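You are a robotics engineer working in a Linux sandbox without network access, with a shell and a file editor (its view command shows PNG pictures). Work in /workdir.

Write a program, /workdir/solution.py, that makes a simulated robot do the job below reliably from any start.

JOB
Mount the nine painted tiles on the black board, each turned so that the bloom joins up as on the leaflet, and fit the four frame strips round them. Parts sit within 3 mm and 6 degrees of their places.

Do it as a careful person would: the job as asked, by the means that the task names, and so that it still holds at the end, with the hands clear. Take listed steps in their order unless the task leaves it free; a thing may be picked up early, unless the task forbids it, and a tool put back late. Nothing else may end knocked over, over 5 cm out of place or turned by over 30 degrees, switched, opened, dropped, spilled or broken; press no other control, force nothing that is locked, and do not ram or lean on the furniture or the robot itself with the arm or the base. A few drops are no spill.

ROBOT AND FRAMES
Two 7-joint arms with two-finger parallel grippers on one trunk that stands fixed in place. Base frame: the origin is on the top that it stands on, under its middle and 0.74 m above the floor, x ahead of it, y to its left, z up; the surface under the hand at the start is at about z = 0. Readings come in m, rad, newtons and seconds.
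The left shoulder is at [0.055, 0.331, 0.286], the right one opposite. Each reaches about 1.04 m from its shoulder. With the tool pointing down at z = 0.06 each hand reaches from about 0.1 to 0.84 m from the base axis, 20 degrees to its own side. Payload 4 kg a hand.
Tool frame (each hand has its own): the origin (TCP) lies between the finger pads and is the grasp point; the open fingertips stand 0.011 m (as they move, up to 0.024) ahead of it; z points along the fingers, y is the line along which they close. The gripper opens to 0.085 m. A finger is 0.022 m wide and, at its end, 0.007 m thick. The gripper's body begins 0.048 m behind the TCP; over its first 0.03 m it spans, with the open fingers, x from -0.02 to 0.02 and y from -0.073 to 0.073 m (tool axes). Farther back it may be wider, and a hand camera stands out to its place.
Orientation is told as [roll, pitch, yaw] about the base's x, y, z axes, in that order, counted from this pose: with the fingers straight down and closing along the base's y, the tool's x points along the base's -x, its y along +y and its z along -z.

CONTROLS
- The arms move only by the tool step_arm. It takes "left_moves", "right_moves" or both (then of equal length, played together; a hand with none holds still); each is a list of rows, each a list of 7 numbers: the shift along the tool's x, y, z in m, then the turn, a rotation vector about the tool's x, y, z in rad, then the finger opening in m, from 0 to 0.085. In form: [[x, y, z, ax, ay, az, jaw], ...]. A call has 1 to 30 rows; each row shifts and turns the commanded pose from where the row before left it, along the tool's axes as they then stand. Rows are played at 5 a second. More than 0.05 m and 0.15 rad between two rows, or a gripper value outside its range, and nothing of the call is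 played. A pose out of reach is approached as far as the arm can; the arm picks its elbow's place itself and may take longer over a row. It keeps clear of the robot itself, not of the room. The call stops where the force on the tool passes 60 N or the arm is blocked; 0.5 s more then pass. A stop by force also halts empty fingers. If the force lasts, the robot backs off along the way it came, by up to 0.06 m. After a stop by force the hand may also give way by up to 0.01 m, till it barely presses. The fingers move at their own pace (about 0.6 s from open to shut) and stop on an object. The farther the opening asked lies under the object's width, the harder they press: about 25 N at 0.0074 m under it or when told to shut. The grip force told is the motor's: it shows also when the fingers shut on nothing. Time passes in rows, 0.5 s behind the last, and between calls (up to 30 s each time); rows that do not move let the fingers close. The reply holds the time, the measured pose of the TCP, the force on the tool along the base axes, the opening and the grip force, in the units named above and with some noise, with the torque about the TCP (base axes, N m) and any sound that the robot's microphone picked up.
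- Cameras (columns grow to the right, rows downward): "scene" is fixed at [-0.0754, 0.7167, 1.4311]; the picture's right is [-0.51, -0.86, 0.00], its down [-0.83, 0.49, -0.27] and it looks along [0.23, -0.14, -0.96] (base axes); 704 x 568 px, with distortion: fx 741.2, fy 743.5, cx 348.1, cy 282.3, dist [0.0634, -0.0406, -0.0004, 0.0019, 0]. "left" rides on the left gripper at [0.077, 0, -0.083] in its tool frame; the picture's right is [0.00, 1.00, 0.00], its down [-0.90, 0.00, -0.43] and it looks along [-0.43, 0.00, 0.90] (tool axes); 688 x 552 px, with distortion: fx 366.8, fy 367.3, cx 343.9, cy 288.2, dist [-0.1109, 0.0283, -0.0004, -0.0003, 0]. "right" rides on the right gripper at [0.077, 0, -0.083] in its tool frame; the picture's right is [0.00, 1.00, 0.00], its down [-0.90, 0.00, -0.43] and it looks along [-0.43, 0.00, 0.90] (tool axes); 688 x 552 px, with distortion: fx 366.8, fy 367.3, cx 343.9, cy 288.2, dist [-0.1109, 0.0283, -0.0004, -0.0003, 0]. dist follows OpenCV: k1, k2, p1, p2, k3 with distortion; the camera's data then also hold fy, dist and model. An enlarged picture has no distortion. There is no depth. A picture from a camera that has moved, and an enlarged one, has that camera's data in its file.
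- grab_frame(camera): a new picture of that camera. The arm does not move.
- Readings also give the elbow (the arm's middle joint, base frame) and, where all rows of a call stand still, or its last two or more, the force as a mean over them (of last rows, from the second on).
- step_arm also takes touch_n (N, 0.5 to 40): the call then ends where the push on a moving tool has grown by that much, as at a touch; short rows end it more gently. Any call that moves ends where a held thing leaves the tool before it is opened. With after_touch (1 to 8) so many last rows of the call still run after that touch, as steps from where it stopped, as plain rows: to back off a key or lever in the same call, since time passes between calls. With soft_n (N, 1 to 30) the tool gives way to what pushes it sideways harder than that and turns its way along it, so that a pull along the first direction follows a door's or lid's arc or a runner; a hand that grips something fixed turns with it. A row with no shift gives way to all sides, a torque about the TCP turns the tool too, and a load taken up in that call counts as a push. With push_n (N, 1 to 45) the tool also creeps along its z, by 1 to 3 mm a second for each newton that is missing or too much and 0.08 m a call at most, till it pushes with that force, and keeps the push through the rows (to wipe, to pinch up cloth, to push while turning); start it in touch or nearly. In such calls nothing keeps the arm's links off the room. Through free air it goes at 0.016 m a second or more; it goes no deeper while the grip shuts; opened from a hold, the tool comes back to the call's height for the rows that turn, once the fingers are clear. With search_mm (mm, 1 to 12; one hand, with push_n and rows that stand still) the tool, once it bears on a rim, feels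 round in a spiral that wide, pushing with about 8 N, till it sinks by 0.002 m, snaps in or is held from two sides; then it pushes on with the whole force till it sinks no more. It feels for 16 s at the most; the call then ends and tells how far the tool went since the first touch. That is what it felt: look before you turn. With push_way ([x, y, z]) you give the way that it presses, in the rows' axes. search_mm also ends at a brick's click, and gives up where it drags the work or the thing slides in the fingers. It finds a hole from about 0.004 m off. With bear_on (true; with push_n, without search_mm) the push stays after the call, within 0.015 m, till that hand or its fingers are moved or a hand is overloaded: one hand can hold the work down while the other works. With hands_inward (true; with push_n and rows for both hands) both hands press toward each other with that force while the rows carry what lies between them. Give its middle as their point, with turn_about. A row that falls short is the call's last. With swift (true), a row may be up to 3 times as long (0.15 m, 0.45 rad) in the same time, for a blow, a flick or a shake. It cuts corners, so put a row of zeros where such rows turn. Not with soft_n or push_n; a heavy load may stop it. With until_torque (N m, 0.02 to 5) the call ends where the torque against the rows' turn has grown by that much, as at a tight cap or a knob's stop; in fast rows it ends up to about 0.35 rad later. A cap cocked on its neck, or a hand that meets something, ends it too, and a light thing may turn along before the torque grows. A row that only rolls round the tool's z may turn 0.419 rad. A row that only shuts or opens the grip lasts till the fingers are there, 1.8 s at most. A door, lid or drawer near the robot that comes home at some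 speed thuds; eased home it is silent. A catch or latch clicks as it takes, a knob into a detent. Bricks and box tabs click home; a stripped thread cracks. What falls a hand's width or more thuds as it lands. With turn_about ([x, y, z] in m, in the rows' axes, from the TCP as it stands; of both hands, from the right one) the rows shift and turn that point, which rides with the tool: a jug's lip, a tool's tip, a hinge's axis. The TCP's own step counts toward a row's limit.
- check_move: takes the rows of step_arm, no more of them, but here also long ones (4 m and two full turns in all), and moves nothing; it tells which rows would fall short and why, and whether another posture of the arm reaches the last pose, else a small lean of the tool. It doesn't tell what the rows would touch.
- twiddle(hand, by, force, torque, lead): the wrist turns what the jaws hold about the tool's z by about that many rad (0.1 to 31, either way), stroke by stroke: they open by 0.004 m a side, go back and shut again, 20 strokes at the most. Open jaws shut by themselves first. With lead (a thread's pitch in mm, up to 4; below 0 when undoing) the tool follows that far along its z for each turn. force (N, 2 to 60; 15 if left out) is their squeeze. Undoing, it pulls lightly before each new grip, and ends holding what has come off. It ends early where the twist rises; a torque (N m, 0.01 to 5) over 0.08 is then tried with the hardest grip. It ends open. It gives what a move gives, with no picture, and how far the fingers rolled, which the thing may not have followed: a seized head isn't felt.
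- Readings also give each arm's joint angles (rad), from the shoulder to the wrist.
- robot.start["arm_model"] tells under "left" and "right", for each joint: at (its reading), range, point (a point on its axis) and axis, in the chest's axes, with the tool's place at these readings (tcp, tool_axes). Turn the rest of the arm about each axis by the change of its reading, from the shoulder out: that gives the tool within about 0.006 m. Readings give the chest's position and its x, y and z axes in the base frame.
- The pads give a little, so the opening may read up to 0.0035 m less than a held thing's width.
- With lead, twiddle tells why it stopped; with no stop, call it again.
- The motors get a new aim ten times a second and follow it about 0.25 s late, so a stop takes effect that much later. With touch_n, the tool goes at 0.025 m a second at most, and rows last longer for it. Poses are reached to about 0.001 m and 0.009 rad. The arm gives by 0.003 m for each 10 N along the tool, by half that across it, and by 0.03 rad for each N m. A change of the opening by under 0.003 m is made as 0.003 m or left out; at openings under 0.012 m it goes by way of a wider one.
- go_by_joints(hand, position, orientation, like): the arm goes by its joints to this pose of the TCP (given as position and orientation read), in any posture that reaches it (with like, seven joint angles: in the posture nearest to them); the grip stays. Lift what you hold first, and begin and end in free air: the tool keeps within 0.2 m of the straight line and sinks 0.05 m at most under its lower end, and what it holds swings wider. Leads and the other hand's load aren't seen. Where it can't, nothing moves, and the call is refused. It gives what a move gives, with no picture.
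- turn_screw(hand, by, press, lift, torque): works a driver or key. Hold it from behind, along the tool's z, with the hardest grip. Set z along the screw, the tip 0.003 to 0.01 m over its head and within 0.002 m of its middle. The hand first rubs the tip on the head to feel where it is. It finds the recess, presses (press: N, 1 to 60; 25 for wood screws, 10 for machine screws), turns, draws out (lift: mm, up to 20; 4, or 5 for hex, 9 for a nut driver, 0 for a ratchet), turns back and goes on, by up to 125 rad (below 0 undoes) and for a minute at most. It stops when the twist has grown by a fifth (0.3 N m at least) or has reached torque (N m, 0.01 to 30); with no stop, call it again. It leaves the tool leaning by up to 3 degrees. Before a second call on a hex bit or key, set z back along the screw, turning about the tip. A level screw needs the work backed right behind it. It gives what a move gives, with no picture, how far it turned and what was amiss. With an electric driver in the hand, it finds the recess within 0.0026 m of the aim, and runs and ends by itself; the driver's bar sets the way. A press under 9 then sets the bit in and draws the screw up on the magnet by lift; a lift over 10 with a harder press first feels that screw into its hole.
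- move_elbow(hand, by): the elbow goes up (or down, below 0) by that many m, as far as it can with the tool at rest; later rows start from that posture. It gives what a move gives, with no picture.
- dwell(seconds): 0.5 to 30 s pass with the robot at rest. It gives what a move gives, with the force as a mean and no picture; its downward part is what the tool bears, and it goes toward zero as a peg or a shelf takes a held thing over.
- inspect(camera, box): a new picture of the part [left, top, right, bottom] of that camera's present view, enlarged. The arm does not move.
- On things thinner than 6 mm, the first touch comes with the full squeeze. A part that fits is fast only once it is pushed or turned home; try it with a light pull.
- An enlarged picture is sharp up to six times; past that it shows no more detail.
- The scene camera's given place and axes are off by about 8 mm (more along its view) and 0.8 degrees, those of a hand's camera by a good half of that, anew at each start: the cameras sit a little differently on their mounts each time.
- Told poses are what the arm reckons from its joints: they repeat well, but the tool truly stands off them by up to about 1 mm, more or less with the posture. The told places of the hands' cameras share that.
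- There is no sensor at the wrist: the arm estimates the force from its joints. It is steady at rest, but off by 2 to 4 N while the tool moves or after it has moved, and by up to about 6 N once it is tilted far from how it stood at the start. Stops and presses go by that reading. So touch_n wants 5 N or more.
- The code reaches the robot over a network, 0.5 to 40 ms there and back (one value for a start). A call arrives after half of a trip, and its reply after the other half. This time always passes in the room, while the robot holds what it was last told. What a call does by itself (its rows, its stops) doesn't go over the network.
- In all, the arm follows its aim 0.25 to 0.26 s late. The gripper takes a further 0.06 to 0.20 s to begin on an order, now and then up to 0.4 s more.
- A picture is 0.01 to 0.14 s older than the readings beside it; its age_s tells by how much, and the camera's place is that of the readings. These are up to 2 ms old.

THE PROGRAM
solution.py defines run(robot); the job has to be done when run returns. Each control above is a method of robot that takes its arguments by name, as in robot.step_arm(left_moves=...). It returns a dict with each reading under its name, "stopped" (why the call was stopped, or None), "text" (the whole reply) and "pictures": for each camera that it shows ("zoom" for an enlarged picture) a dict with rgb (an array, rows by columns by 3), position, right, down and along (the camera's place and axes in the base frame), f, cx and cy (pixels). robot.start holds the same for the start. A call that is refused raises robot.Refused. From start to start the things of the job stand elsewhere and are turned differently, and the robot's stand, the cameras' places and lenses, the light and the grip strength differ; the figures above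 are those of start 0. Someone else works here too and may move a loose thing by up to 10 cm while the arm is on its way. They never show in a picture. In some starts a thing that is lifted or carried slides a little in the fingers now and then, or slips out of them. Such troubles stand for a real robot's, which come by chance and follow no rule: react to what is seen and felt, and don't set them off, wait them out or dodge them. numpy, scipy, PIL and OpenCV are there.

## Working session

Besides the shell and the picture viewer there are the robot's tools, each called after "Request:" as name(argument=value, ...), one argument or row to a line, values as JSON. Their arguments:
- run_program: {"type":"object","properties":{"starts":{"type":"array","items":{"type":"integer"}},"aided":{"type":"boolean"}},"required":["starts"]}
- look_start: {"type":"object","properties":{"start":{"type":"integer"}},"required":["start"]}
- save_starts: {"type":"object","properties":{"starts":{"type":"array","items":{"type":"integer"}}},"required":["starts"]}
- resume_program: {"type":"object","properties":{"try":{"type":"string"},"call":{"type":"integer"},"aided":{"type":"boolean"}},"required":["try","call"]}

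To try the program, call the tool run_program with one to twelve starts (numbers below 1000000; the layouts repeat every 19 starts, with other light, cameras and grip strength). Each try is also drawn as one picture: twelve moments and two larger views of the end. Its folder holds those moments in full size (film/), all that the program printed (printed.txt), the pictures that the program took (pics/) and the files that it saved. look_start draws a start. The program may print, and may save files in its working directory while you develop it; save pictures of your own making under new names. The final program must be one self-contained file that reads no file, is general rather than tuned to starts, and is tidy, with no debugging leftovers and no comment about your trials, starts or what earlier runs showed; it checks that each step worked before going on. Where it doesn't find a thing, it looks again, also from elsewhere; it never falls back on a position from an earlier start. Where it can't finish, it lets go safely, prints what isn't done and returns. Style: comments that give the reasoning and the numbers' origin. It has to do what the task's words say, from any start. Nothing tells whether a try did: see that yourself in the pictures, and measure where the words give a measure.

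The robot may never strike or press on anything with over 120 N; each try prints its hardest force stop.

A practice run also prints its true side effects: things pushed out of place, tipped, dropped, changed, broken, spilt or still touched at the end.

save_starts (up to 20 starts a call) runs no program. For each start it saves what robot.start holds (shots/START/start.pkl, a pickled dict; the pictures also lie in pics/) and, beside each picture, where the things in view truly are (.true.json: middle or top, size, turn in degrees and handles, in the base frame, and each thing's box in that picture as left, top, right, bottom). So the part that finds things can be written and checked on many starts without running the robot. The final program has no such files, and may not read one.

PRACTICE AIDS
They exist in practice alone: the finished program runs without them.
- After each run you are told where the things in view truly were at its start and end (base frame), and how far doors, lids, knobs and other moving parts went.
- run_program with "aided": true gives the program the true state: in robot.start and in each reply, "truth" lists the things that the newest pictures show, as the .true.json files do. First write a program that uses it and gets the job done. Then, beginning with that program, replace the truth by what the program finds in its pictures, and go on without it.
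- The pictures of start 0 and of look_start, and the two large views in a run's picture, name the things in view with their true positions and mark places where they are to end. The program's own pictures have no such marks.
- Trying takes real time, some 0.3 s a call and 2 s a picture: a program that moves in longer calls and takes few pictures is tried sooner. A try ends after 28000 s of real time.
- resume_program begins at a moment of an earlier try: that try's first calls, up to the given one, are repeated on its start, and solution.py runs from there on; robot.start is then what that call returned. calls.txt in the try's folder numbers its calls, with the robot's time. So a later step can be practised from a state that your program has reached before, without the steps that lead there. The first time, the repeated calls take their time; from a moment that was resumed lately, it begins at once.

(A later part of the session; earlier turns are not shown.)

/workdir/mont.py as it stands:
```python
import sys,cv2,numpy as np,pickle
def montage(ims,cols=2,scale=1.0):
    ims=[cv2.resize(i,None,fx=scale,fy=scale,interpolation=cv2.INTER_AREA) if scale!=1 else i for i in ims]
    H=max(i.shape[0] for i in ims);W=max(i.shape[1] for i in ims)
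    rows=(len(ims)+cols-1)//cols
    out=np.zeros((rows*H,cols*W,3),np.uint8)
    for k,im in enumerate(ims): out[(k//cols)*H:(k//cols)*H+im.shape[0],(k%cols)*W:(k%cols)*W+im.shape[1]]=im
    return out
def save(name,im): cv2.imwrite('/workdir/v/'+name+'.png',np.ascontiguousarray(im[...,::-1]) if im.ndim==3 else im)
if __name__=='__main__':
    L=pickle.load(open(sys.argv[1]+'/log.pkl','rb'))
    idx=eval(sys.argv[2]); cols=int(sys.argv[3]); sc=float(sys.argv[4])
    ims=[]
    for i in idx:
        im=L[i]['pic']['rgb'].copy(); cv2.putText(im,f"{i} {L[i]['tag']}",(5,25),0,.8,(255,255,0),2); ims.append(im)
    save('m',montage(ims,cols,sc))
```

```bash
cd /workdir; cat src/c_arm.py; cat src/d_world.py
```

```text
# ---------------------------------------------------------------- the arms

class Trouble(Exception):
    """A step did not work out; the hand has to let go and look again."""


def raised(pose, by):
    return rigid(z=by) @ pose


def subdivided(path, shift, turn):
    """The poses (six numbers) that follow a path's first one in steps of at most shift and turn."""
    steps = []
    for a, b in zip(path, path[1:]):
        count = int(np.ceil(max(np.linalg.norm((b - a)[:3]) / shift, abs(b - a)[3:].sum() / turn, 1e-6)))
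        steps += [a + (b - a) * (k + 1) / count for k in range(count)]
    return steps


def tool_pose(six):
    return rigid(*six) @ DOWN


class Arm:
    """One arm with its hand and camera. Its paths are lists of six numbers, with the yaw unwound."""

    UPPER, FORE, HAND, SHOULDER = 0.42, 0.314, 0.309, 0.286  # link lengths and height in arm_model

    def __init__(self, robot, name):
        self.robot, self.name, self.side = robot, name, 1 if name == "left" else -1
        self.base = np.array(robot.start["arm_model"][name]["point"][0][:2])
        self.jaw, self.correction, self.calibrated = OPEN, np.eye(4), False
        self.lens, self.offset = robot.start["pictures"][name], np.zeros(3)
        self.read(robot.start)
        self.align(View(self.lens, self), 1)
        self.aim = self.at  # the pose that the arm has been told to hold; rows start from there

    def read(self, reply):
        self.joints, self.opening = reply[self.name + "_joint angles"], reply[self.name + "_opening"]
        self.at = np.r_[reply[self.name + "_position"] + self.offset, reply[self.name + "_orientation"][::-1]]
        # The last joint is at zero when the camera faces away from the arm's base.
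        self.at[3] = nearest_turn(self.at[3], self.bearing(self.at) + np.pi - self.side * self.joints[6])

    @property
    def tool(self):
        return tool_pose(self.at)

    def align(self, view, share):
        """The TCP's readings stand off the camera's by a steady 1 mm or so; the camera's count."""
        change = share * (view.tool[:3, 3] - self.at[:3])
        self.offset, self.at = self.offset + change, self.at + np.r_[change, 0, 0, 0]

    def look(self):
        view = View(self.robot.grab_frame(camera=self.name)["pictures"][self.name], self)
        self.align(view, 0.2)
        return view

    def wrist(self, tool):
        return apply(tool, (0, 0, -self.HAND)) - (*self.base, self.SHOULDER)

    def bearing(self, six):
        x, y, _ = self.wrist(tool_pose(six))
        return np.arctan2(y, x)

    def six(self, tool, near=None):
        """A pose's numbers, with the yaw next to another pose's or else within the last joint's range."""
        six = numbers(tool @ DOWN)
        six[3] = nearest_turn(six[3], self.bearing(six) + np.pi if near is None else near[3])
        return six

    def reaches(self, tool):
        """Whether a pose suits the arm with its elbow up, well inside the joints' ranges.

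        An upright upper arm is ruled out too: the first and third joint would drift to their ends.
        """
        wrist = self.wrist(tool)
        span, out = np.linalg.norm(wrist), np.hypot(*wrist[:2])
        if not 0.255 < span < 0.715:
            return False
        rise = np.arctan2(wrist[2], out) + np.arccos((self.UPPER ** 2 + span ** 2 - self.FORE ** 2) / (2 * self.UPPER * span))
        elbow = self.UPPER * np.r_[np.cos(rise) * wrist[:2] / out, np.sin(rise)]
        return rise < QUARTER - 0.1 and (wrist - elbow) @ tool[:3, 2] / self.FORE > np.cos(1.95)

    def outpost(self, bearing, radius, z, pitch):
        """A pose at a bearing toward the arm's own side, with the camera looking nearly outward."""
        bearing = self.side * np.radians(bearing)
        x, y = self.base + radius * np.array([np.cos(bearing), np.sin(bearing)])
        return tool_pose((x, y, z, bearing + self.side * 0.35, pitch, 0))

    def viewpoint(self, point, distance, yaw, pitch):
        """The pose that shows a point in the middle of the picture's part above the fingers."""
        turned = tool_pose((0, 0, 0, yaw, pitch, 0))
        return rigid(*(point - apply(turned @ MOUNT, (0, -0.15 * distance, distance)))) @ turned

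    def ways(self, start, end, level):
        """Paths between two poses that keep above a level: straight, or swinging round the base."""
        first, last = start.copy(), end.copy()
        first[2], last[2] = max(start[2], level), max(end[2], level)
        yield [start, first, last, end]
        spokes = [complex(*(pose[:2] - self.base)) for pose in (first, last)]
        for radius in (None, 0.40, 0.33, 0.50):
            count = int(abs(np.angle(spokes[1]) - np.angle(spokes[0])) / 0.4) + 2
            swing = np.linspace(first, last, count)
            arc = (radius or np.linspace(*np.abs(spokes), count)) * np.exp(1j * np.linspace(*np.angle(spokes), count))
            swing[:, :2] = self.base + np.c_[arc.real, arc.imag]
            yield [start, first, *swing, last, end]

    def rows(self, path, shift, turn):
        tools = [tool_pose(six) for six in [self.aim] + subdivided([self.aim, *path], shift, turn)]
        steps = [inverse(a) @ b for a, b in zip(tools, tools[1:])]
        return [[*step[:3, 3].tolist(), *Rotation.from_matrix(step[:3, :3]).as_rotvec().tolist(), float(self.jaw)]
                for step in steps]

    def can_follow(self, path):
        """Asks the robot about a path, or about as much of it as check_move takes (30 rows, 4 m, two turns)."""
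        rows = np.array([row for row in self.rows(path, 1.0, 1.5) if np.abs(row[:6]).max() > 1e-5][:30]).reshape(-1, 7)
        used = np.cumsum(np.linalg.norm(rows[:, :6].reshape(-1, 2, 3), axis=2), axis=0)
        rows = rows[(used < (3.9, 12.0)).all(1)].tolist()
        return not rows or "fall short" not in self.robot.check_move(**{self.name + "_moves": rows})["text"]

    def play(self, path, shift=0.03, rest=1, **options):
        """Plays a path and some rows at rest; tells why they were stopped, if they were."""
        rows = self.rows(path, shift, 0.13) + [[0] * 6 + [float(self.jaw)]] * rest
        for first in range(0, len(rows), 30):
            reply = self.robot.step_arm(**{self.name + "_moves": rows[first:first + 30]}, **options)
            self.read(reply)
            self.reply = reply
            if reply["stopped"]:
                self.aim = self.at
                return reply["stopped"]
        self.aim = path[-1] if path else self.aim
        return None

    def follow(self, path, shift=0.03):
        """Moves through free air and comes to rest, so that a picture taken next is sharp."""
        stopped = self.play(path, shift)
        for _ in range(3):
            if not stopped and apart(self.tool, tool_pose(self.aim))[0] > 0.002:
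                stopped = self.play([])  # a swinging elbow holds the tool back for a while
        distance, angle = apart(self.tool, tool_pose(path[-1]))
        if stopped or distance > 0.008 or angle > 0.05:
            self.aim = self.at
            raise Trouble(f"the {self.name} arm did not arrive: {stopped or 'it fell short'}")
        # The joints stick by about 0.4 mm and 4 mrad at random. A larger error means that the aim is
        # not known, as after a stop; making up for a smaller one in full would only rock the tool.
        error = self.at - self.aim
        self.aim = self.aim + error * np.where(abs(error) > [0.0015] * 3 + [0.006] * 3, 1, [0.5] * 3 + [0] * 3)

    def settle(self, tool):
        """Comes down onto a pose in short steps, each of which makes up for the last one's error."""
        for z in (0.009, 0.006, 0.003, 0):
            self.follow([self.six(raised(tool, z), self.at)], 0.012)

    def lower_to(self, tool):
        """Creeps down to a pose, and tells if it stopped at a touch; 8 N is twice the force reading's drift."""
        return self.play([self.six(tool, self.at)], 0.005, rest=0, touch_n=8)

    def feel(self):
        """Feels round in a spiral for the hole or peg that the held part has missed, and presses it home."""
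        self.play([], rest=2, push_n=8, search_mm=3, push_way=(-self.tool[2, :3]).tolist())
        self.aim = self.at

    def rise(self, by):
        self.follow([self.at + (0, 0, by, 0, 0, 0)], 0.012)

    @property
    def grips(self):
        """Whether something keeps the jaws from closing as far as they were told."""
        return self.opening > self.jaw + 0.004

    def holds(self, width):
        """Whether that is a part of this width; the pads give by up to 3.5 mm."""
        return self.grips and abs(self.opening - width) < 0.004

    def set_jaw(self, opening):
        self.jaw = opening
        self.play([], rest=2)
# ---------------------------------------------------------------- what is known of the table

TILE_FACE = lattice((-0.022, -0.022, TILE[2] / 2), (0.022, 0.022, TILE[2] / 2), 0.008)
HALF_TURN = rigid(yaw=np.pi)


@dataclass(eq=False)
class Part:
    name: str
    size: np.ndarray
    body: np.ndarray
    places: list  # where on the board it may go
    painting: np.ndarray = None  # tiles alone have one
    pose: np.ndarray = None  # None while it is not known
    place: int = None  # which of its places it has been seen seated in
    mishaps: tuple = ()  # the moves that went wrong with it

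    @property
    def is_tile(self):
        return self.painting is not None

    @property
    def width(self):
        return self.size[1]

    @property
    def guide(self):
        """The height of the peg or the dowels that it goes on."""
        return (PEG_TOP if self.is_tile else DOWEL_TOP) - BOARD_TOP

    def measure(self, view, pose, spread, covers=()):
        """(quality, pose) from a picture, starting at a guess; quality 0 if the part is not there."""
        if self.is_tile:
            if view.shows(apply(pose, TILE_FACE)) < 0.9:
                return 0, pose
            pose, match = fit_painting(view, self.painting, pose, spread)
            return match * (match > 0.7), pose
        pose, seen, fits = fit_pose(view, STRIP_OUTLINES, pose, spread, WIDE, covers)
        return fits.sum() * (fits[0] >= max(40, 0.6 * seen[0])), pose

    def locate(self, view, guess, covers=(), levels=()):
        """As measure(), for a part at rest: flat on the table or one of some levels, unless it clearly is not."""
        quality, pose = self.measure(view, guess, FREE, covers)
        doubt = 0.025 * np.linalg.norm(view.pose[:3, 3] - pose[:3, 3])  # size gives distance this well
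        z = min(np.r_[0, levels] + self.size[2] / 2, key=lambda z: abs(z - pose[2, 3]))
        if abs(pose[2, 3] - z) < doubt and pose[2, 2] > np.cos(0.12):
            x, y, _ = view.at_height(view.project(pose[None, :3, 3]), z)[0]
            quality, pose = self.measure(view, rigid(x, y, z, numbers(pose)[3]), FLAT, covers)
        # Only the mitres tell a strip's long side from its short one, and in the frame they are hidden.
        if not self.is_tile and z < BOARD_TOP:
            turned = self.measure(view, pose @ HALF_TURN, FLAT, covers)
            if turned[0] > quality + 2:
                return turned
        return quality, pose


def blocked(a, b):
    """Whether two parts would run well into each other, so that they cannot both be right."""
    inside = apply(inverse(a[1]) @ b[1], lattice(-0.3 * b[0], 0.3 * b[0], 0.005))
    return (abs(inside[:, :2]) < a[0][:2] / 2).all(1).any() and abs(a[1][2, 3] - b[1][2, 3]) < 0.012


class Obstacles:
    """Things in the way, as balls: rows of x, y, z and radius."""

    FAR = 0.02  # wider gaps than this need not be told apart

    def __init__(self, clouds):
        self.balls = np.concatenate([np.c_[points, np.full(len(points), radius)] for points, radius in clouds])

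    def gap(self, pose, boxes):
        low, high = np.transpose(boxes, (1, 0, 2))
        local, radii = (self.balls[:, :3] - pose[:3, 3]) @ pose[:3, :3], self.balls[:, 3:]
        near = ((local > low.min(0) - radii - self.FAR) & (local < high.max(0) + radii + self.FAR)).all(1)
        out = np.maximum(low - local[near, None], local[near, None] - high)
        gaps = np.linalg.norm(out.clip(0), axis=2) + out.max(2).clip(None, 0) - radii[near]
        return gaps.min(initial=self.FAR)

    def room(self, tool, opening, held=None):
        """How far the hand is from everything, the table included. held: (size, pose in the tool's frame)."""
        fingers = finger_boxes(opening)
        low, high = np.transpose(fingers + WRIST_BOXES, (1, 0, 2))
        lowest = tool[2, 3] + np.minimum(low * tool[2, :3], high * tool[2, :3]).sum(1).min()
        room = min(lowest, self.gap(tool, fingers), self.gap(tool, WRIST_BOXES) - 0.003)  # the wrist is known less well
        return room if held is None else min(room, self.gap(tool @ held[1], [(-held[0] / 2, held[0] / 2)]))


class World:
    def __init__(self, arms):
        self.posts = [(*arm.base, 0.055) for arm in arms] + [(0, 0, 0.06)]  # the arms' columns and the mast
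        self.board = self.panel = self.disc = self.bloom = self.table = None
        self.parts = []

    def learn(self, bloom):
        self.bloom = bloom
        self.parts = [Part(f"the tile for row {k // 3 + 1}, column {k % 3 + 1}", TILE, TILE_BODY, [TILE_PLACES[k]], painting)
                      for k, painting in enumerate(bloom.paintings)]
        self.parts += [Part(f"frame strip {k + 1}", STRIP, STRIP_BODY, STRIP_PLACES) for k in range(4)]

    def others(self, part=None):
        return [other for other in self.parts if other is not part and other.pose is not None]

    def loose(self):
        return [part for part in self.parts if part.place is None]

    def map_table(self):
        """Lists the spots that are surely on the table: those that lie among the things seen on it."""
        known = np.concatenate([apply(part.pose, part.body) for part in self.others()] + [apply(self.board, SLAB)])[:, :2]
        hull = cv2.convexHull(np.float32(known))
        self.table = [spot for spot in lattice(known.min(0), known.max(0), 0.025)
                      if cv2.pointPolygonTest(hull, spot.tolist(), True) > 0.03]

    def free_places(self, part):
        taken = [other.place for other in self.others(part) if other.places is part.places]
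        return [k for k in range(len(part.places)) if k not in taken]

    def covers(self, part=None):
        """The solids that may hide something in a picture, but for one part."""
        solids = [apply(other.pose, other.body) for other in self.others(part)]
        return solids + ([] if self.disc is None else [apply(self.disc, circle(DISC_RADIUS + 0.002, DISC_BOTTOM, DISC_TOP))])

    def obstacles(self, part=None):
        clouds = [(lattice((x, y, 0), (x, y, 0.32), 0.02), radius) for x, y, radius in self.posts]
        clouds += [(apply(other.pose, lattice(-other.size / 2, other.size / 2, 0.005)), 0) for other in self.others(part)]
        card = lattice((-CARD_WIDTH / 2, -0.07, 0), (CARD_WIDTH / 2, CARD_LENGTH - 0.06, 0), 0.015)
        if self.panel is not None:
            clouds.append((apply(self.panel, card - (PANEL_RIGHT, 0, 0)), 0.012))
        if self.board is not None:
            clouds += [(apply(self.board, lattice(solid.min(0), solid.max(0), 0.006)), 0) for solid in [SLAB] + PEGS]
            clouds += [(apply(self.board, solid), 0) for solid in DOWELS]
        if self.disc is not None:
            face = np.concatenate([circle(r, 0.048, count=int(1000 * r) + 1) for r in np.arange(0, DISC_RADIUS, 0.0058)])
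            rest = lattice((-REST / 2, -REST / 2, 0), (REST / 2, REST / 2, DISC_BOTTOM), 0.008)
            beyond = rigid(0.22, -0.225, yaw=-QUARTER) @ PANEL_ON_CARD  # that kit's leaflet stands behind it
            spot = rigid(*self.disc[:2, 3])
            clouds += [(apply(spot, face), 0.006), (apply(spot, rest), 0.005), (apply(spot @ beyond, card), 0.012)]
        return Obstacles(clouds)

    def set_board(self, pose):
        self.board = pose
        for part in self.parts:
            if part.place is not None:
                part.pose = pose @ part.places[part.place]

    def board_outlines(self):
        """The board's outlines that are still bare; inside a full frame, the frame's instead."""
        mounted = [(part.size, inverse(part.places[part.place])) for part in self.parts if part.place is not None]
        pegs, dowels = ([solid for solid in solids
                         if not any((abs(apply(into, solid.mean(0))) < size / 2).all() for size, into in mounted)]
                        for solids in (PEGS, DOWELS))
        groups = [("dark", [SLAB]), ("warm", pegs), ("warm", dowels)]
        return [group for group in groups if group[1]] if dowels else [("warm", [square(BOARD, BOARD_TOP, DOWEL_TOP)])]

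    def measure_board(self, view, reaches=NARROW):
        """Brings the board up to date; False if the picture shows that it is not there."""
        outlines = self.board_outlines()
        pose, seen, fits = fit_pose(view, outlines, self.board, (0.003, 0.003, 0, 0.02, 0, 0), reaches,
                                    self.covers() if len(outlines) > 1 else ())
        if fits.sum() >= max(20, 0.55 * seen.sum()):
            self.set_board(pose)
            return True
        return seen.sum() < 30

    def find_board(self, views):
        """Looks for the board anywhere, and keeps the turn that it had, or that of the leaflet."""
        found = []
        for view in views:
            for score, guess in board_guesses(view):
                if score > 0.2:
                    pose, seen, fits = fit_pose(view, BOARD_OUTLINES, guess, FLAT, WIDE)
                    if fits[0] >= max(40, 0.5 * seen[0]):
                        found.append((score, pose))
        if not found:
            return False
        x, y, _, yaw, _, _ = numbers(max(found, key=lambda entry: entry[0])[1])
        before = self.panel if self.board is None else self.board
        self.set_board(rigid(x, y, 0, nearest_turn(yaw, numbers(before)[3], QUARTER)))
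        return True

    def find_parts(self, views, wanted):
        """Looks for some parts anywhere in some pictures; the best fits claim their spots first."""
        found = []
        for part in wanted:
            part.pose = part.place = None
        tiles, strips = [part for part in wanted if part.is_tile], [part for part in wanted if not part.is_tile]
        for view in views:
            for likeness, number, guess in self.bloom.guesses(view) if tiles else []:
                if likeness > 0.4 and self.parts[number] in tiles:
                    found.append((*self.parts[number].locate(view, guess), [self.parts[number]]))
            for score, guess in strip_guesses(view) if strips else []:
                if score > 0.2:
                    found.append((*strips[0].locate(view, guess, self.covers()), strips))
        for quality, pose, parts in sorted(found, key=lambda entry: -entry[0]):
            part = next((part for part in parts if part.pose is None), None)
            if quality and part and not any(blocked((part.size, pose), (other.size, other.pose)) for other in self.others()):
                part.pose = pose

    def on_board(self, pose):
        return abs(apply(inverse(self.board), pose[:3, 3])[:2]).max() < BOARD / 2

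    def track(self, view, part):
        """Measures a loose part again where it was; False if it is not seen there."""
        quality, pose = part.locate(view, part.pose, self.covers(part), [BOARD_TOP] if self.on_board(part.pose) else [])
        if quality:
            part.pose = pose
        return bool(quality)

    def check_seat(self, part):
        """Notes the place that a part is seated in, if any: within four fifths of the job's limits."""
        part.place = None
        for k in self.free_places(part):
            x, y, z, yaw, pitch, roll = numbers(inverse(self.board @ part.places[k]) @ part.pose)
            if np.hypot(x, y) < 0.0024 and abs(z) < 0.003 and abs(yaw) < 0.084 and np.hypot(pitch, roll) < 0.09:
                part.place = k
        return part.place is not None
```

```bash
cd /workdir; cat src/e_plan.py; cat src/z_dev.py; cat ev.py
```

```text
# ---------------------------------------------------------------- planning a move

LOOK = 0.07  # the last look before a grasp is taken from this much higher
CARRY = 0.047  # a carried part's underside: clear of the dowels, and a short fall if it slips
RELEASE = 0.006  # the jaws open by this much to let go


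@dataclass
class Move:
    part: Part
    arm: Arm
    grasp: np.ndarray  # the tool's pose in the part's frame
    opening: float
    place: int  # on the board, or None for a spot on the table
    goal: np.ndarray
    hover: np.ndarray  # from the goal to where the part is held for a last look
    approach: list = None
    lift: list = None  # poses of the part
    origin: np.ndarray = None  # where the part lay when the jaws closed


def grasps(part):
    """(cost, grasp) by rising cost. Best is a deep grasp at the middle with the tool upright."""
    found = []
    for turn, pitch, along, depth in itertools.product(
            range(4) if part.is_tile else (0, 2), (0, 0.25, -0.25, 0.5, 0.7, 0.9),
            (0, 0.012, -0.012) if part.is_tile else (0, 0.02, -0.02, 0.04, -0.04, 0.07, -0.07), (0.011, 0.005)):
        # Under a tilt, a pad's corner reaches deeper than its middle.
        tips = rigid(along, 0, part.size[2] / 2 - depth * (1 - 0.5 * abs(np.sin(pitch))), 0, pitch)
        grasp = rigid(yaw=turn * QUARTER) @ tips @ DOWN @ rigid(z=-fingertip(part.width))
        found.append((5 * abs(pitch) + 0.5 * (pitch < 0) + 6 * abs(along) / part.size[0] + 2 * (depth < 0.01), grasp))
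    return sorted(found, key=lambda entry: entry[0])


def centred(grasp):
    """A grasp as it is once the closing pads have squared the part up and pushed it to their middle."""
    along_pads = np.round(grasp[:3, 1])
    tool = np.eye(4)
    tool[:3, :3] = Rotation.from_rotvec(np.cross(grasp[:3, 1], along_pads)).as_matrix() @ grasp[:3, :3]
    tool[:3, 3] = grasp[:3, 3] * (1 - abs(along_pads))
    return tool


def early_release(obstacles, part, tool):
    """How far above its seat a part has to be let go for the fingers to clear its neighbours."""
    heights = np.arange(0.001, part.guide, 0.001)
    return next((z for z in heights if obstacles.room(raised(tool, z), part.width + RELEASE) >= 0.001), part.guide)


def hovers(part):
    """Where to hold a part over its place. A strip leaves its dowels in view, best over the bare table."""
    up = CARRY - BOARD_TOP
    return [rigid(z=up)] if part.is_tile else [rigid(0, out, up + 0.01) for out in (0.03, -0.03)]


def find_way(arm, obstacles, start, end, opening, level, held=None):
    """A path from six numbers to a pose that stays in reach and clear of everything, or None."""
    margin = min(0.010, *(obstacles.room(tool, opening, held) - 0.001 for tool in (tool_pose(start), end)))
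    near = apart(tool_pose(start), end)[0] < 0.03 and abs(arm.six(end, start)[3] - start[3]) < 0.3
    for z in sorted({level, level + 0.03, max(level, 0.2), max(level, 0.33)}):
        for path in arm.ways(start, arm.six(end, start if near else None), z):
            tools = [tool_pose(six) for six in subdivided(path, 0.02, 0.15)]
            if all(map(arm.reaches, tools[2:])) and all(obstacles.room(tool, opening, held) >= margin for tool in tools):
                return path[1:]
    return None


def lift_off(obstacles, part, grasp):
    """A part's way up to carrying height: straight, or first sideways from under something."""
    held, up = (part.size, inverse(grasp)), max(CARRY + part.size[2] / 2 - part.pose[2, 3], 0.02)
    margin = min(0.003, obstacles.room(raised(part.pose, 0.006) @ grasp, part.width, held)) - 0.001
    for shift in [0] + [r * 1j ** (k / 2) for r in (0.02, 0.04, 0.07, 0.1) for k in range(8)]:
        path = np.array([(0, 0, 0.006), (shift.real, shift.imag, 0.006), (shift.real, shift.imag, up)])
        tools = [rigid(*step) @ part.pose @ grasp for step in subdivided(path, 0.008, 1)]
        if all(obstacles.room(tool, part.width, held) >= margin for tool in tools):
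            return [rigid(*step) @ part.pose for step in path]
    return None


def carry_way(arm, obstacles, part, grasp, start, end):
    """The path that carries a part to a pose no lower than carrying height, or None."""
    level = (end @ grasp)[2, 3] + CARRY + part.size[2] / 2 - end[2, 3]
    return find_way(arm, obstacles, start, end @ grasp, part.width, level, (part.size, inverse(grasp)))


def places_for(world, obstacles, part, arm, grasp):
    """(cost, place, goal, hover) for each place on the board that a grasp allows.

    When it is let go, the part has to be about halfway down its guide; it slides down the rest.
    """
    for k in world.free_places(part):
        goal = world.board @ part.places[k]
        if arm.reaches(goal @ grasp) and (early := early_release(obstacles, part, goal @ grasp)) < 0.55 * part.guide:
            for hover in hovers(part):
                tool = goal @ hover @ grasp
                if arm.reaches(tool) and obstacles.room(tool, part.width, (part.size, inverse(grasp))) > 0.006:
                    yield 100 * early + 0.5 * np.linalg.norm(goal[:3, 3] - part.pose[:3, 3]), k, goal, hover
                    break


def spots_for(world, obstacles, part, arm, grasp, mounters):
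    """(cost, None, goal, hover) for a few free spots on the table where a second grasp will be easy."""
    here, found = numbers(part.pose), 0
    for x, y in sorted(world.table, key=lambda spot: np.hypot(*(spot - here[:2]))):
        if np.hypot(x - here[0], y - here[1]) < 0.04 or not any(0.3 < np.hypot(*(m.base - (x, y))) < 0.6 for m in mounters):
            continue
        for turn in (0, 0.4, -0.4):
            goal = rigid(x, y, part.size[2] / 2, here[3] + turn)
            apron = part.size / 2 + ((0.02, 0.02, 0.05) if part.is_tile else (0, 0.012, 0.05))
            if (arm.reaches(goal @ grasp) and arm.reaches(raised(goal, LOOK) @ grasp)
                    and obstacles.gap(goal, [(-apron, apron)]) > 0.012
                    and obstacles.room(goal @ grasp, part.width + 2 * RELEASE) > 0.003):
                yield 3 * np.hypot(x - here[0], y - here[1]), None, goal, rigid(z=CARRY)
                found += 1
                break
        if found == 2:
            return


def moves(world, obstacles, part, arms, goals):
    """The moves whose two ends are in reach and clear, by rising cost; the first arm is preferred."""
    waiting = []
    for cost, grasp in grasps(part) + [(np.inf, None)]:
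        waiting.sort(key=lambda entry: entry[0])
        while waiting and waiting[0][0] <= cost:
            yield waiting.pop(0)[1]
        if grasp is None:
            return
        tool = part.pose @ grasp
        able = [arm for arm in arms if arm.reaches(tool) and arm.reaches(raised(tool, LOOK))]
        if not able:
            continue
        room, opening = max((min(side, *(obstacles.room(raised(tool, z), part.width + 2 * side) for z in (0, 0.02, 0.045, LOOK))),
                             part.width + 2 * side) for side in (0.009, 0.006, 0.004))
        for arm in able if room >= 0.0025 else []:
            for extra, place, goal, hover in goals(arm, grasp):
                # Near the ends of the last joint's range the elbow has to swing out.
                strain = sum(abs(six[3] - arm.bearing(six) - np.pi) > 2.8 for six in map(arm.six, (tool, goal @ grasp)))
                tried = sum(move.arm is arm and apart(move.grasp, grasp)[1] < 0.12 for move in part.mishaps)
                waiting.append((cost + extra + 300 * max(0.006 - room, 0) + 0.4 * strain + (arm is not arms[0]) + tried ** 2,
                                Move(part, arm, grasp, opening, place, goal, hover)))


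def plan(world, part, arms, onto_board, turn_to):
    """The cheapest move of a part that the robot can follow all the way, or None.

    turn_to(arm) gets the other arm out of the way, which has to come before asking the robot.
    """
    obstacles, all_things = world.obstacles(part), world.obstacles()
    places = [world.board @ part.places[k] for k in world.free_places(part)]
    mounters = [arm for arm in arms if any(np.hypot(*(place[:2, 3] - arm.base)) < 0.7 for place in places)]

    def goals(arm, grasp):
        if onto_board:
            return places_for(world, obstacles, part, arm, grasp)
        return spots_for(world, obstacles, part, arm, grasp, mounters)

    for move in itertools.islice(moves(world, obstacles, part, arms, goals), 25):
        arm, grasp = move.arm, move.grasp
        move.lift = lift_off(obstacles, part, grasp)
        move.approach = move.lift and find_way(arm, all_things, arm.at, raised(part.pose @ grasp, LOOK), move.opening, 0.12)
        if move.approach:
            path = [arm.six(pose @ grasp, move.approach[-1]) for pose in [part.pose] + move.lift]
            carry = carry_way(arm, obstacles, part, grasp, path[-1], move.goal @ move.hover)
            if carry:
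                turn_to(arm)
                if arm.can_follow(move.approach + path + carry + [arm.six(move.goal @ grasp, carry[-1])]):
                    return move
    return None


# ---- dev logging
import pickle, time, traceback
LOG, EV, T0 = open("dev.txt", "w"), [], time.time()
def log(*a):
    print(f"[{S['n']} p{S.get('p')} {time.time()-T0:.0f}s]", *a, file=LOG, flush=True)
S = dict(n=0, truth={}, job=None)
def f6(p):
    if p is None: return None
    v = numbers(p); return "(%.1f %.1f %.1f | %.1f %.1f %.1f)" % (*v[:3] * 1e3, *np.degrees(v[3:]))
COL = "green yellow orange teal white red blue purple pink".split()
def pn(part): 
    k = S['job'].world.parts.index(part); return COL[k] if k < 9 else f"strip{k-8}"
def tr(name, pose):
    c = [t for t in S.get('last') or [] if name.rstrip('1234') in t['name']]
    if not c or pose is None: return ''
    t = min(c, key=lambda t: np.linalg.norm(np.array(t['centre']) - pose[:3, 3]))
    return "true(%d %d %d | %d t%d)" % (*np.round(np.array(t['centre']) * 1e3), t['yaw'], t['tilt'])
class Spy:
    def __init__(s, r): s.r = r; s.start = r.start; s.Refused = r.Refused
    def __getattr__(s, k):
        def call(**kw):
            t = time.time()
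            try: out = getattr(s.r, k)(**kw)
            except s.r.Refused as e: log('REFUSED', k, e); raise
            finally: S['t_' + k] = S.get('t_' + k, 0) + time.time() - t
            S['n'] += 1
            if out.get('pictures'): S['p'] = S.get('p', 0) + 1; S['last'] = out.get('truth')
            if k == 'check_move' and 'fall short' in out['text']: log('  check:', out['text'][:130].replace('\n', ' '))
            if out.get('stopped') and 'as much as' not in out['stopped']: log('  stopped:', out['stopped'][:75], [out.get(h + '_contact_force') for h in ('left', 'right') if h + '_moves' in kw])
            if k != 'check_move' and any(w in out['text'] for w in ('thud', 'sound', 'click')): log('  sound:', [l for l in out['text'].split('\n') if any(w in l for w in ('thud', 'sound', 'click'))])
            return out
        return call
def wrap(owner, name, after):
    f = owner[name] if isinstance(owner, dict) else getattr(owner, name)
    def g(*a, **k):
        try: r = f(*a, **k)
        except Trouble as e:
            if not hasattr(e, 'told'): e.told = 1; log('TROUBLE in', name, e)
            raise
        after(r, *a, **k); return r
    owner.__setitem__(name, g) if isinstance(owner, dict) else setattr(owner, name, g)
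def snap(tag, **k):
    w = S['job'].world
    EV.append(dict(tag=tag, n=S['n'], p=S['p'], board=w.board, disc=w.disc, panel=w.panel, poses=[(p.pose, p.place) for p in w.parts], truth=S.get('last'), **k))
def _look(view, arm):
    view.n = S['n']; snap('look', arm=arm.name, opening=arm.opening, correction=arm.correction, calibrated=arm.calibrated, at=arm.at, joints=arm.joints)
wrap(Arm, 'look', _look)
def e6(arm, tool):
    v = arm.at - arm.six(tool, arm.at); return "%.1f %.1f %.1f|%d %d %d" % (*v[:3] * 1e3, *np.round(v[3:] * 1e3))
wrap(Arm, 'lower_to', lambda r, arm, tool: log('  lower', S.pop('settle', ''), '>', e6(arm, tool), 'touch' if r else ''))
wrap(Arm, 'settle', lambda r, arm, tool: S.__setitem__('settle', e6(arm, tool)))
wrap(Arm, 'feel', lambda r, arm: log('  FEEL', arm.reply['stopped']))
wrap(Job, 'survey', lambda r, j: log('survey', len(r), 'board', f6(j.world.board), 'panel', f6(j.world.panel), 'disc', f6(j.world.disc)))
wrap(Job, 'calibrate', lambda r, j, arm: log('calib', arm.name, arm.calibrated, f6(arm.correction), 'board', f6(j.world.board), tr('board', j.world.board), S.get('fit')))
wrap(Job, 'read_leaflet', lambda r, j: (log('leaflet', f6(j.world.panel), S.get('fit')), snap('bloom', paintings=j.world.bloom.paintings)))
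wrap(globals(), 'fit_outlines', lambda r, *a, **k: S.__setitem__('fit', f"{r[2].tolist()}/{r[1].tolist()}"))
wrap(globals(), 'fit_painting', lambda r, *a, **k: S.__setitem__('fit', f"m{r[1]:.2f}"))
wrap(World, 'find_parts', lambda r, w, views, wanted: [log('found', pn(p), f6(p.pose), tr(pn(p), p.pose)) for p in wanted])
wrap(World, 'track', lambda r, w, view, p: log('  track', pn(p), r, f6(p.pose), tr(pn(p), p.pose), S.get('fit')))
wrap(World, 'measure_board', lambda r, w, *a, **k: log('  board', r, f6(w.board), tr('board', w.board), S.get('fit')))
wrap(World, 'check_seat', lambda r, w, p: log('  SEAT', pn(p), r, [f6(inverse(w.board @ q) @ p.pose) for q in p.places if apart(w.board @ q, p.pose)[0] < .03]))
wrap(Job, 'in_hand', lambda r, j, m: log('  inhand', f6(m.part.pose), tr(pn(m.part), m.part.pose), 'g', f6(m.grasp @ DOWN), S.get('fit')))
wrap(globals(), 'plan', lambda m, w, part, arms, onto, _: log('PLAN', pn(part), onto, m and f'{m.arm.name} {f6(m.grasp @ DOWN)} {m.opening:.3f} {m.place} {f6(m.goal)} lift {np.round((m.lift[1] - part.pose)[:2, 3], 3)}'))
wrap(Job, 'carry_out', lambda r, *a: None)
_init, _run = Job.__init__, run
def _i(s, robot): _init(s, robot); S['job'] = s
Job.__init__ = _i
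def run(robot):
    try: _run(Spy(robot))
    except Exception: log(traceback.format_exc()); print(traceback.format_exc()[-600:])
    log('END', {k: round(v) for k, v in S.items() if k.startswith('t_')})
    pickle.dump(EV, open('ev.pkl', 'wb'))
import pickle,glob,time,json,sys,os
for f in ('a_head','b_vision','c_arm','d_world','e_plan','f_job'): exec(compile(open(f'/workdir/src/{f}.py').read(),f,'exec'))
from mont import montage,save
def f6(p):
    if p is None: return None
    v = numbers(p); return "(%.1f %.1f %.1f | %.1f %.1f %.1f)" % (*v[:3] * 1e3, *np.degrees(v[3:]))
def pic(run,n):
    f=[f for f in sorted(glob.glob(f'{run}/pics/*.png'),key=lambda f:int(os.path.basename(f).split('_')[0])) if '/000_' not in f][n-1]
    d=json.load(open(f[:-4]+'.json')); d['rgb']=cv2.imread(f)[...,::-1].copy(); return d
class FA: pass
class Run:
    def __init__(s,key):
        s.dir=glob.glob(f'/workdir/runs/{key}*')[0]; s.ev=pickle.load(open(s.dir+'/ev.pkl','rb'))
        s.looks={e.get('p',k+1):e for k,e in enumerate(s.ev) if e['tag']=='look'}
        s.paintings=next((e['paintings'] for e in s.ev if e['tag']=='bloom'),None)
    def arm(s,n,final=True):
        e=s.looks[n]; a=FA(); l=[x for x in s.looks.values() if x['arm']==e['arm']][-1] if final else e
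        a.correction,a.calibrated,a.opening,a.name=l['correction'],l['calibrated'],e['opening'],e['arm']
        a.lens=json.load(open(glob.glob(f"{s.dir}/pics/000_{e['arm']}.json")[0])); return a
    def view(s,n,arm=None): return View(pic(s.dir,n),arm or s.arm(n))
def draw(view,solids,im=None,col=(255,0,255),k=1):
    if im is None: im=cv2.resize(view.rgb,None,fx=k,fy=k,interpolation=cv2.INTER_CUBIC)
    for so in solids:
        p=(view.project(so)+.5)*k-.5; h=cv2.convexHull(np.float32(p)); cv2.polylines(im,[np.int32(h*16)],True,col,1,cv2.LINE_AA,4)
    return im
```

```bash
cd /workdir; cat src/f_job.py; cat sm.sh t9.py t10.py
```

```text
# ---------------------------------------------------------------- the job

class Job:
    def __init__(self, robot):
        self.robot = robot
        self.arms = [Arm(robot, "right"), Arm(robot, "left")]
        self.world = World(self.arms)
        self.busy = None  # the arm that is out over the table
        self.move = None  # the move that is under way, or that was broken off
        self.turns = [20, -15, 10]  # by how many degrees the bearings differ in further sweeps

    def go(self, arm, tool):
        """Takes an empty hand to a pose if there is a way; above the leaflet's top while that is not found."""
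        obstacles, level = self.world.obstacles(), 0.33 if self.world.panel is None else 0.12
        if not arm.reaches(tool) or obstacles.room(tool, OPEN) < 0.01:
            return False
        path = find_way(arm, obstacles, arm.at, tool, OPEN, level)
        if not path or not arm.can_follow(path):
            return False
        arm.jaw = OPEN
        arm.follow(path, 0.04)
        return True

    def park(self, arm):
        return self.go(arm, arm.outpost(55, 0.44, 0.33, 0))

    def turn_to(self, arm):
        """Only one arm at a time is out over the table."""
        if self.busy not in (None, arm) and not self.park(self.busy):
            raise Trouble(f"the {self.busy.name} arm found no way aside")
        self.busy = arm

    def sweep(self, turn):
        """Pictures of the whole table, from above the leaflet's top; `turn` varies the bearings."""
        views = []
        for arm, bearings in zip(self.arms, ((40, -5, -45), (85, 40, -5, -50))):
            self.turn_to(arm)
            for bearing in bearings:
                for radius, pitch in ((0.37, 0.35), (0.44, -0.1)):
                    if self.go(arm, arm.outpost(bearing + turn, radius, 0.33, pitch)):
                        views.append(arm.look())
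        return views

    def survey(self):
        """Finds the leaflet, the board and the clock face; returns the pictures."""
        world, views = self.world, []
        for arm in self.arms:
            self.park(arm)
        for turn in (0, 20, -15):
            views += self.sweep(turn)
            panels = [(view, panel) for view in views if (panel := find_panel(view)) is not None]
            if panels:
                world.panel = min(panels, key=lambda entry: apart(entry[0].pose, entry[1])[0])[1]
                if world.find_board(views):
                    world.disc = max(map(find_disc, views), key=lambda entry: entry[0])[1]
                    return views
        raise Trouble("the leaflet or the board was not found")

    def calibrate(self, arm):
        """Finds the camera's true place on the hand from pictures of the board taken all round."""
        world, views = self.world, []
        self.turn_to(arm)
        middle = apply(world.board, (0, 0, BOARD_TOP))
        bearing = np.arctan2(*(middle[:2] - arm.base)[::-1])
        for turn in np.linspace(0.4, 2 * np.pi - 0.4, 6):
            if any(self.go(arm, arm.viewpoint(middle, 0.3, bearing + arm.side * turn, pitch))
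                   for pitch in (0.3, 0, 0.55, -0.25)):
                views.append(arm.look())
        if len(views) < 3:
            return
        board = world.board

        def locate(view, x):
            return inverse(view.told @ rigid(*x[:6])) @ board @ rigid(*x[6:])

        spread = [0.005] * 3 + [0.01] * 3 + [0.01, 0.01, 0.001, 0.03, 0, 0]
        x, seen, fits = fit_outlines(views, BOARD_OUTLINES, locate, spread, (0.012, *WIDE))
        if fits.sum() > 0.6 * seen.sum():
            arm.correction, arm.calibrated = rigid(*x[:6]), True
            world.set_board(board @ rigid(*x[6:]))

    def read_leaflet(self):
        """Cuts the nine paintings out of an enlarged picture of the view FROM ABOVE."""
        world = self.world
        for turn, pitch, arm in itertools.product((0, 0.5, -0.5, 0.9, -0.9), (-0.35, -0.1), self.arms[::-1]):
            tool = arm.viewpoint(world.panel[:3, 3], 0.3, numbers(world.panel)[3] + QUARTER + turn, pitch)
            if not (arm.calibrated and arm.reaches(tool)):
                continue
            self.turn_to(arm)
            panel = find_panel(view := arm.look()) if self.go(arm, tool) else None
            if panel is None:
                continue
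            pixels = view.project(apply(panel, 1.2 * PANEL_CORNERS)) - view.centre + (arm.lens["cx"], arm.lens["cy"])
            box = [int(value) for value in (*pixels.min(0), *pixels.max(0))]
            zoom = View(self.robot.inspect(camera=arm.name, box=box)["pictures"]["zoom"], arm)
            panel, seen, fits = fit_pose(zoom, [("no blue", [PANEL_CORNERS])], panel, (0.005,) * 3 + (0.05,) * 3, NARROW)
            if fits[0] > 0.8 * seen[0]:
                world.panel = panel
                world.learn(Bloom(zoom, panel))
                return
        raise Trouble("the leaflet could not be read")

    def ready_arms(self):
        return sorted((arm for arm in self.arms if arm.calibrated), key=lambda arm: arm is not self.busy)

    def look_at(self, point, distance):
        """Pictures of a point from one side after another, each taken when it is asked for."""
        for arm in self.ready_arms():
            for yaw in arm.at[3] + np.array([0, 1.5, -1.5, 3.0]):
                tools = [arm.viewpoint(point, distance, yaw, pitch) for pitch in (0.2, 0.5, -0.1, 0.75)]
                if any(map(arm.reaches, tools)):
                    self.turn_to(arm)
                    if any(self.go(arm, tool) for tool in tools):
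                        yield arm.look()

    def hunt(self, part):
        """Looks for a part round where it was last known."""
        near = np.r_[part.pose[:2, 3], 0.01]
        part.pose = part.place = None
        for view in self.look_at(near, 0.3):
            self.world.find_parts([view], [part])
            if part.pose is not None:
                return

    def check_board(self):
        """Makes sure of the board's pose, and of each part that counts as mounted."""
        world = self.world
        unsure = [part for part in world.parts if part.place is not None]
        for view in self.look_at(apply(world.board, (0, 0, BOARD_TOP)), 0.32):
            if not (world.measure_board(view) or world.find_board([view]) and world.measure_board(view, WIDE)):
                continue
            unsure = [part for part in unsure if not (world.track(view, part) and world.check_seat(part))]
            if not unsure:
                return
        for part in unsure:
            self.hunt(part)

    def pick(self, move):
        """Takes a part up; False if the look before the grasp calls for another plan."""
        world, arm, part = self.world, move.arm, move.part
        arm.jaw = move.opening
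        arm.follow(move.approach, 0.04)
        view, expected = arm.look(), part.pose
        if not world.track(view, part):
            self.hunt(part)
            return False
        for other in world.others(part):
            if other.place is None and apart(other.pose, part.pose)[0] < 0.12:
                world.track(view, other)
        tool, (distance, angle) = part.pose @ move.grasp, apart(part.pose, expected)
        if distance > 0.008 or angle > 0.1 or world.obstacles(part).room(tool, move.opening) < 0.002:
            return False
        arm.settle(raised(tool, 0.022))
        if arm.lower_to(tool):
            raise Trouble(f"a finger touched something beside {part.name}")
        move.grasp = centred(inverse(part.pose) @ arm.tool)
        arm.set_jaw(part.width - 0.012)  # far enough under the width for the full squeeze
        if not arm.holds(part.width):
            arm.set_jaw(move.opening)
            raise Trouble(f"the jaws did not close on {part.name}")
        move.origin, shift = part.pose, arm.aim[:3] - expected[:3, 3]
        arm.follow([np.r_[pose[:3, 3] + shift, arm.aim[3:]] for pose in move.lift], 0.01)
        return True

    def in_hand(self, move):
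        """Takes a picture and measures how the part sits in the fingers now; returns the picture."""
        part, view = move.part, move.arm.look()
        if not move.arm.holds(part.width):
            raise Trouble(f"{part.name} has left the fingers")
        # Between the pads a part can only slide, and turn about the line along which they close.
        across = abs(move.grasp[1, 1]) > 0.5
        spread = (0.01, 0.001, 0.01, 0.01, 0.2, 0.01) if across else (0.001, 0.01, 0.01, 0.01, 0.01, 0.2)
        quality, pose = part.measure(view, view.tool @ inverse(move.grasp), spread)
        grasp = inverse(pose) @ view.tool
        if part.is_tile:  # a painting gives a held tile only to 1 mm and 2 degrees: less is no sign of a slide
            grasp = centred(grasp)
            distance, angle = apart(inverse(grasp), inverse(move.grasp))
            quality *= distance > 0.002 or angle > 0.06
        if quality:
            move.grasp = grasp
        part.pose = view.tool @ inverse(move.grasp)
        return view

    def carry(self, move):
        """Takes the held part to its goal's hover pose, and looks at it there."""
        arm, obstacles = move.arm, self.world.obstacles(move.part)
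        path = carry_way(arm, obstacles, move.part, move.grasp, arm.at, move.goal @ move.hover)
        if not path:
            raise Trouble(f"there is no clear way for {move.part.name}")
        arm.follow(path)
        return self.in_hand(move)

    def seat(self, move):
        """Lowers a part onto its peg or dowels, as far as the fingers may go."""
        world, arm, part = self.world, move.arm, move.part
        for _ in range(3):
            if not world.measure_board(self.carry(move)):
                raise Trouble("the board is not where it was")
            move.goal = world.board @ part.places[move.place]
            seated = move.goal @ move.grasp
            early = early_release(world.obstacles(part), part, seated)
            if early > 0.75 * part.guide:
                raise Trouble(f"the fingers have no room to mount {part.name}")
            arm.follow([arm.six(raised(seated, CARRY - BOARD_TOP), arm.at)], 0.012)
            arm.settle(raised(seated, part.guide + 0.003))
            release = raised(seated, early)
            if arm.lower_to(release) and arm.at[2] > release[2, 3] + 0.002:
                arm.feel()
                arm.rise(max(release[2, 3] - arm.at[2], 0))
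            self.in_hand(move)
            if apply(part.pose, part.body)[:, 2].max() < BOARD_TOP + part.size[2] + early + 0.003:
                return
            arm.rise(part.guide)
        raise Trouble(f"{part.name} would not go down into its place")

    def set_down(self, move):
        """Lowers a part onto a free spot."""
        self.carry(move)
        tool = move.goal @ move.grasp
        move.arm.settle(raised(tool, 0.025))
        move.arm.lower_to(raised(tool, -0.002))

    def let_go(self, arm):
        arm.set_jaw(min(arm.opening + RELEASE, OPEN))
        arm.rise(LOOK)

    def carry_out(self, move):
        """Moves a part, and looks at where it has come to lie."""
        world, arm, part = self.world, move.arm, move.part
        self.move = move
        if self.pick(move):
            self.in_hand(move)
            if move.place is None:
                self.set_down(move)
            else:
                self.seat(move)
            self.let_go(arm)
            arm.set_jaw(OPEN)
            view, part.pose = arm.look(), move.goal
            if move.place is not None:
                world.measure_board(view)
            if world.track(view, part):
                world.check_seat(part)
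            else:
                self.hunt(part)
        self.move = None

    def empty_hand(self):
        """After a move was broken off: puts back what the hand still holds, and lifts the hand clear."""
        move, arm, part = self.move, self.move.arm, self.move.part
        if move.origin is not None and arm.holds(part.width):
            try:
                arm.rise(max(0, CARRY - apply(arm.tool @ inverse(move.grasp), part.body)[:, 2].min()))
                move.goal, move.hover = move.origin, rigid(z=CARRY)
                self.set_down(move)
            except Trouble:
                pass  # it is set down right where it is, below
        if arm.grips and arm.at[2] > TILE[2] + 0.004:
            arm.lower_to(raised(arm.tool, TILE[2] / 2 - arm.at[2]))
        if move.origin is not None:
            part.pose, move.origin = arm.tool @ inverse(move.grasp), None
        if arm.grips:
            self.let_go(arm)
        arm.rise(max(0, 0.12 - arm.at[2]))

    def recover(self):
        """Empties the hand, and looks at what has become of the part and the board."""
        move = self.move
        self.empty_hand()
        move.part.mishaps, self.move = (*move.part.mishaps, move), None
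        if move.part.pose is not None:
            self.hunt(move.part)
        self.check_board()

    def next_move(self):
        """Tiles go before strips, as on the leaflet; a detour over the table is the last choice."""
        loose = self.world.loose()
        loose = [part for part in loose if part.is_tile == loose[0].is_tile and part.pose is not None]
        for onto_board, part in itertools.product((True, False), sorted(loose, key=lambda part: len(part.mishaps))):
            move = plan(self.world, part, self.ready_arms(), onto_board, self.turn_to)
            if move:
                return move
        return None

    def prepare(self):
        world = self.world
        views = self.survey()
        for arm in self.arms[::-1]:
            self.calibrate(arm)
        self.read_leaflet()
        world.find_parts([view for view in views if view.arm.calibrated], world.parts)
        world.map_table()

    def step(self):
        """Does the next thing; False when there is nothing more to do."""
        world = self.world
        if self.move:
            self.recover()
        elif not world.loose():
            self.check_board()
            return bool(world.loose())
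        elif move := self.next_move():
            self.carry_out(move)
        elif self.turns:
            world.find_parts([view for view in self.sweep(self.turns.pop(0)) if view.arm.calibrated], world.loose())
        else:
            return False
        return True

    def finish(self):
        if self.move:
            self.empty_hand()
        for arm in self.arms:
            self.park(arm)


def run(robot):
    job = Job(robot)

    def attempt(action):
        try:
            return action()
        except (Trouble, robot.Refused) as trouble:
            print("Trouble:", trouble)
            return True

    attempt(job.prepare)
    if job.world.table is None:
        print("Not done: nothing is mounted, as the kit was not found.")
    else:
        for _ in range(50):  # the 13 parts take 14 steps if all goes well
            if not attempt(job.step):
                break
    attempt(job.finish)
    for part in job.world.loose():
        print("Not done:", part.name, "is not mounted.")
#!/bin/bash
# short summary of runs
for d in "$@"; do echo "== $d"; grep -E "TROUBLE|REFUSED|stopped|sound|None|False|Trace|Error|END" $d/dev.txt | cut -c1-170 | head -${N:-25}; echo "plans $(grep -c PLAN $d/dev.txt) checks-failed $(grep -c check: $d/dev.txt)"; done
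from ev import *
import re
def world_at(r,p):
    class A: base=(0,0)
    class B: paintings=r.paintings
    w=World([A]); w.learn(B); e=r.looks[p]; w.board,w.disc,w.panel=e['board'],e['disc'],e['panel']
    for part,(pose,place) in zip(w.parts,e['poses']): part.pose,part.place=pose,place
    return w
if __name__=='__main__':
  for key in sys.argv[1:]:
    r=Run(key); held=None; print(key)
    for line in open(r.dir+'/dev.txt'):
        m=re.match(r'\[\d+ p(\d+) \d+s\]\s+(inhand|board \w+) \(([^)]*)\) true\(([^)]*)\)(.*)',line)
        if not m: continue
        p=int(m[1]); est=np.array([float(x) for x in m[3].replace('|','').split()])
        if m[2]=='inhand': held=(p,rigid(*est[:3]/1e3,*np.radians(est[3:]))); continue
        w=world_at(r,p); v=r.view(p); tag='empty'
        if held and held[0]==p:
            part=min(w.loose(),key=lambda q:9 if q.pose is None else apart(q.pose,r.looks[p-1]['poses'][w.parts.index(q)][0])[0]*-1+ (5 if q.is_tile!=(r.looks[p]['opening']>0.03) else 0)+ abs(q.pose[2,3]-0.06)); part.pose=held[1]; tag='tile' if part.is_tile else 'strip'
        if tag!='strip' and 'all' not in os.environ and w.parts[8].place is None: continue
        pose,seen,fits=fit_pose(v,w.board_outlines(),w.board,(0.003,0.003,0,0.02,0,0),NARROW,w.covers())
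        print(p,r.looks[p]['arm'][0],tag,'old',est[[0,1,3]],'new',np.round(numbers(pose)[[0,1,3]]*(1e3,1e3,57.296),1),'true',m[4],m[5].strip(),fits.tolist())
from ev import *
for key in sys.argv[1:]:
    r=Run(key); first=[p for p,e in r.looks.items() if e['board'] is not None][0]
    T=[t for e in list(r.looks.values())[:26] for t in e['truth'] if 'mounting' in t['name']][0]
    for name in ('left','right'):
        ps=[p for p,e in r.looks.items() if e['arm']==name and not e['calibrated'] and p<30]
        board=r.looks[first]['board']
        for mode in ('near','all'):
            a=r.arm(ps[0],final=False); a.correction=np.eye(4)
            views=[r.view(p,a) for p in ps if p>=first or mode=='all']
            views=[v for v in views if v.shows(apply(board,lattice((-.12,-.12,0.013),(.12,.12,0.013),0.04)))>0.5]
            if len(views)<3: continue
            loc=lambda view,x: inverse(view.told @ rigid(*x[:6])) @ board @ rigid(*x[6:])
            spread = [0.005] * 3 + [0.01] * 3 + [0.01, 0.01, 0.001, 0.03, 0, 0]
            x, seen, fits = fit_outlines(views, BOARD_OUTLINES, loc, spread, (0.012, *WIDE))
            print(key,name,mode,len(views),f6(rigid(*x[:6])),f6(board@rigid(*x[6:])),T['centre'][:2],T['yaw'],np.round(fits/seen,2))
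```

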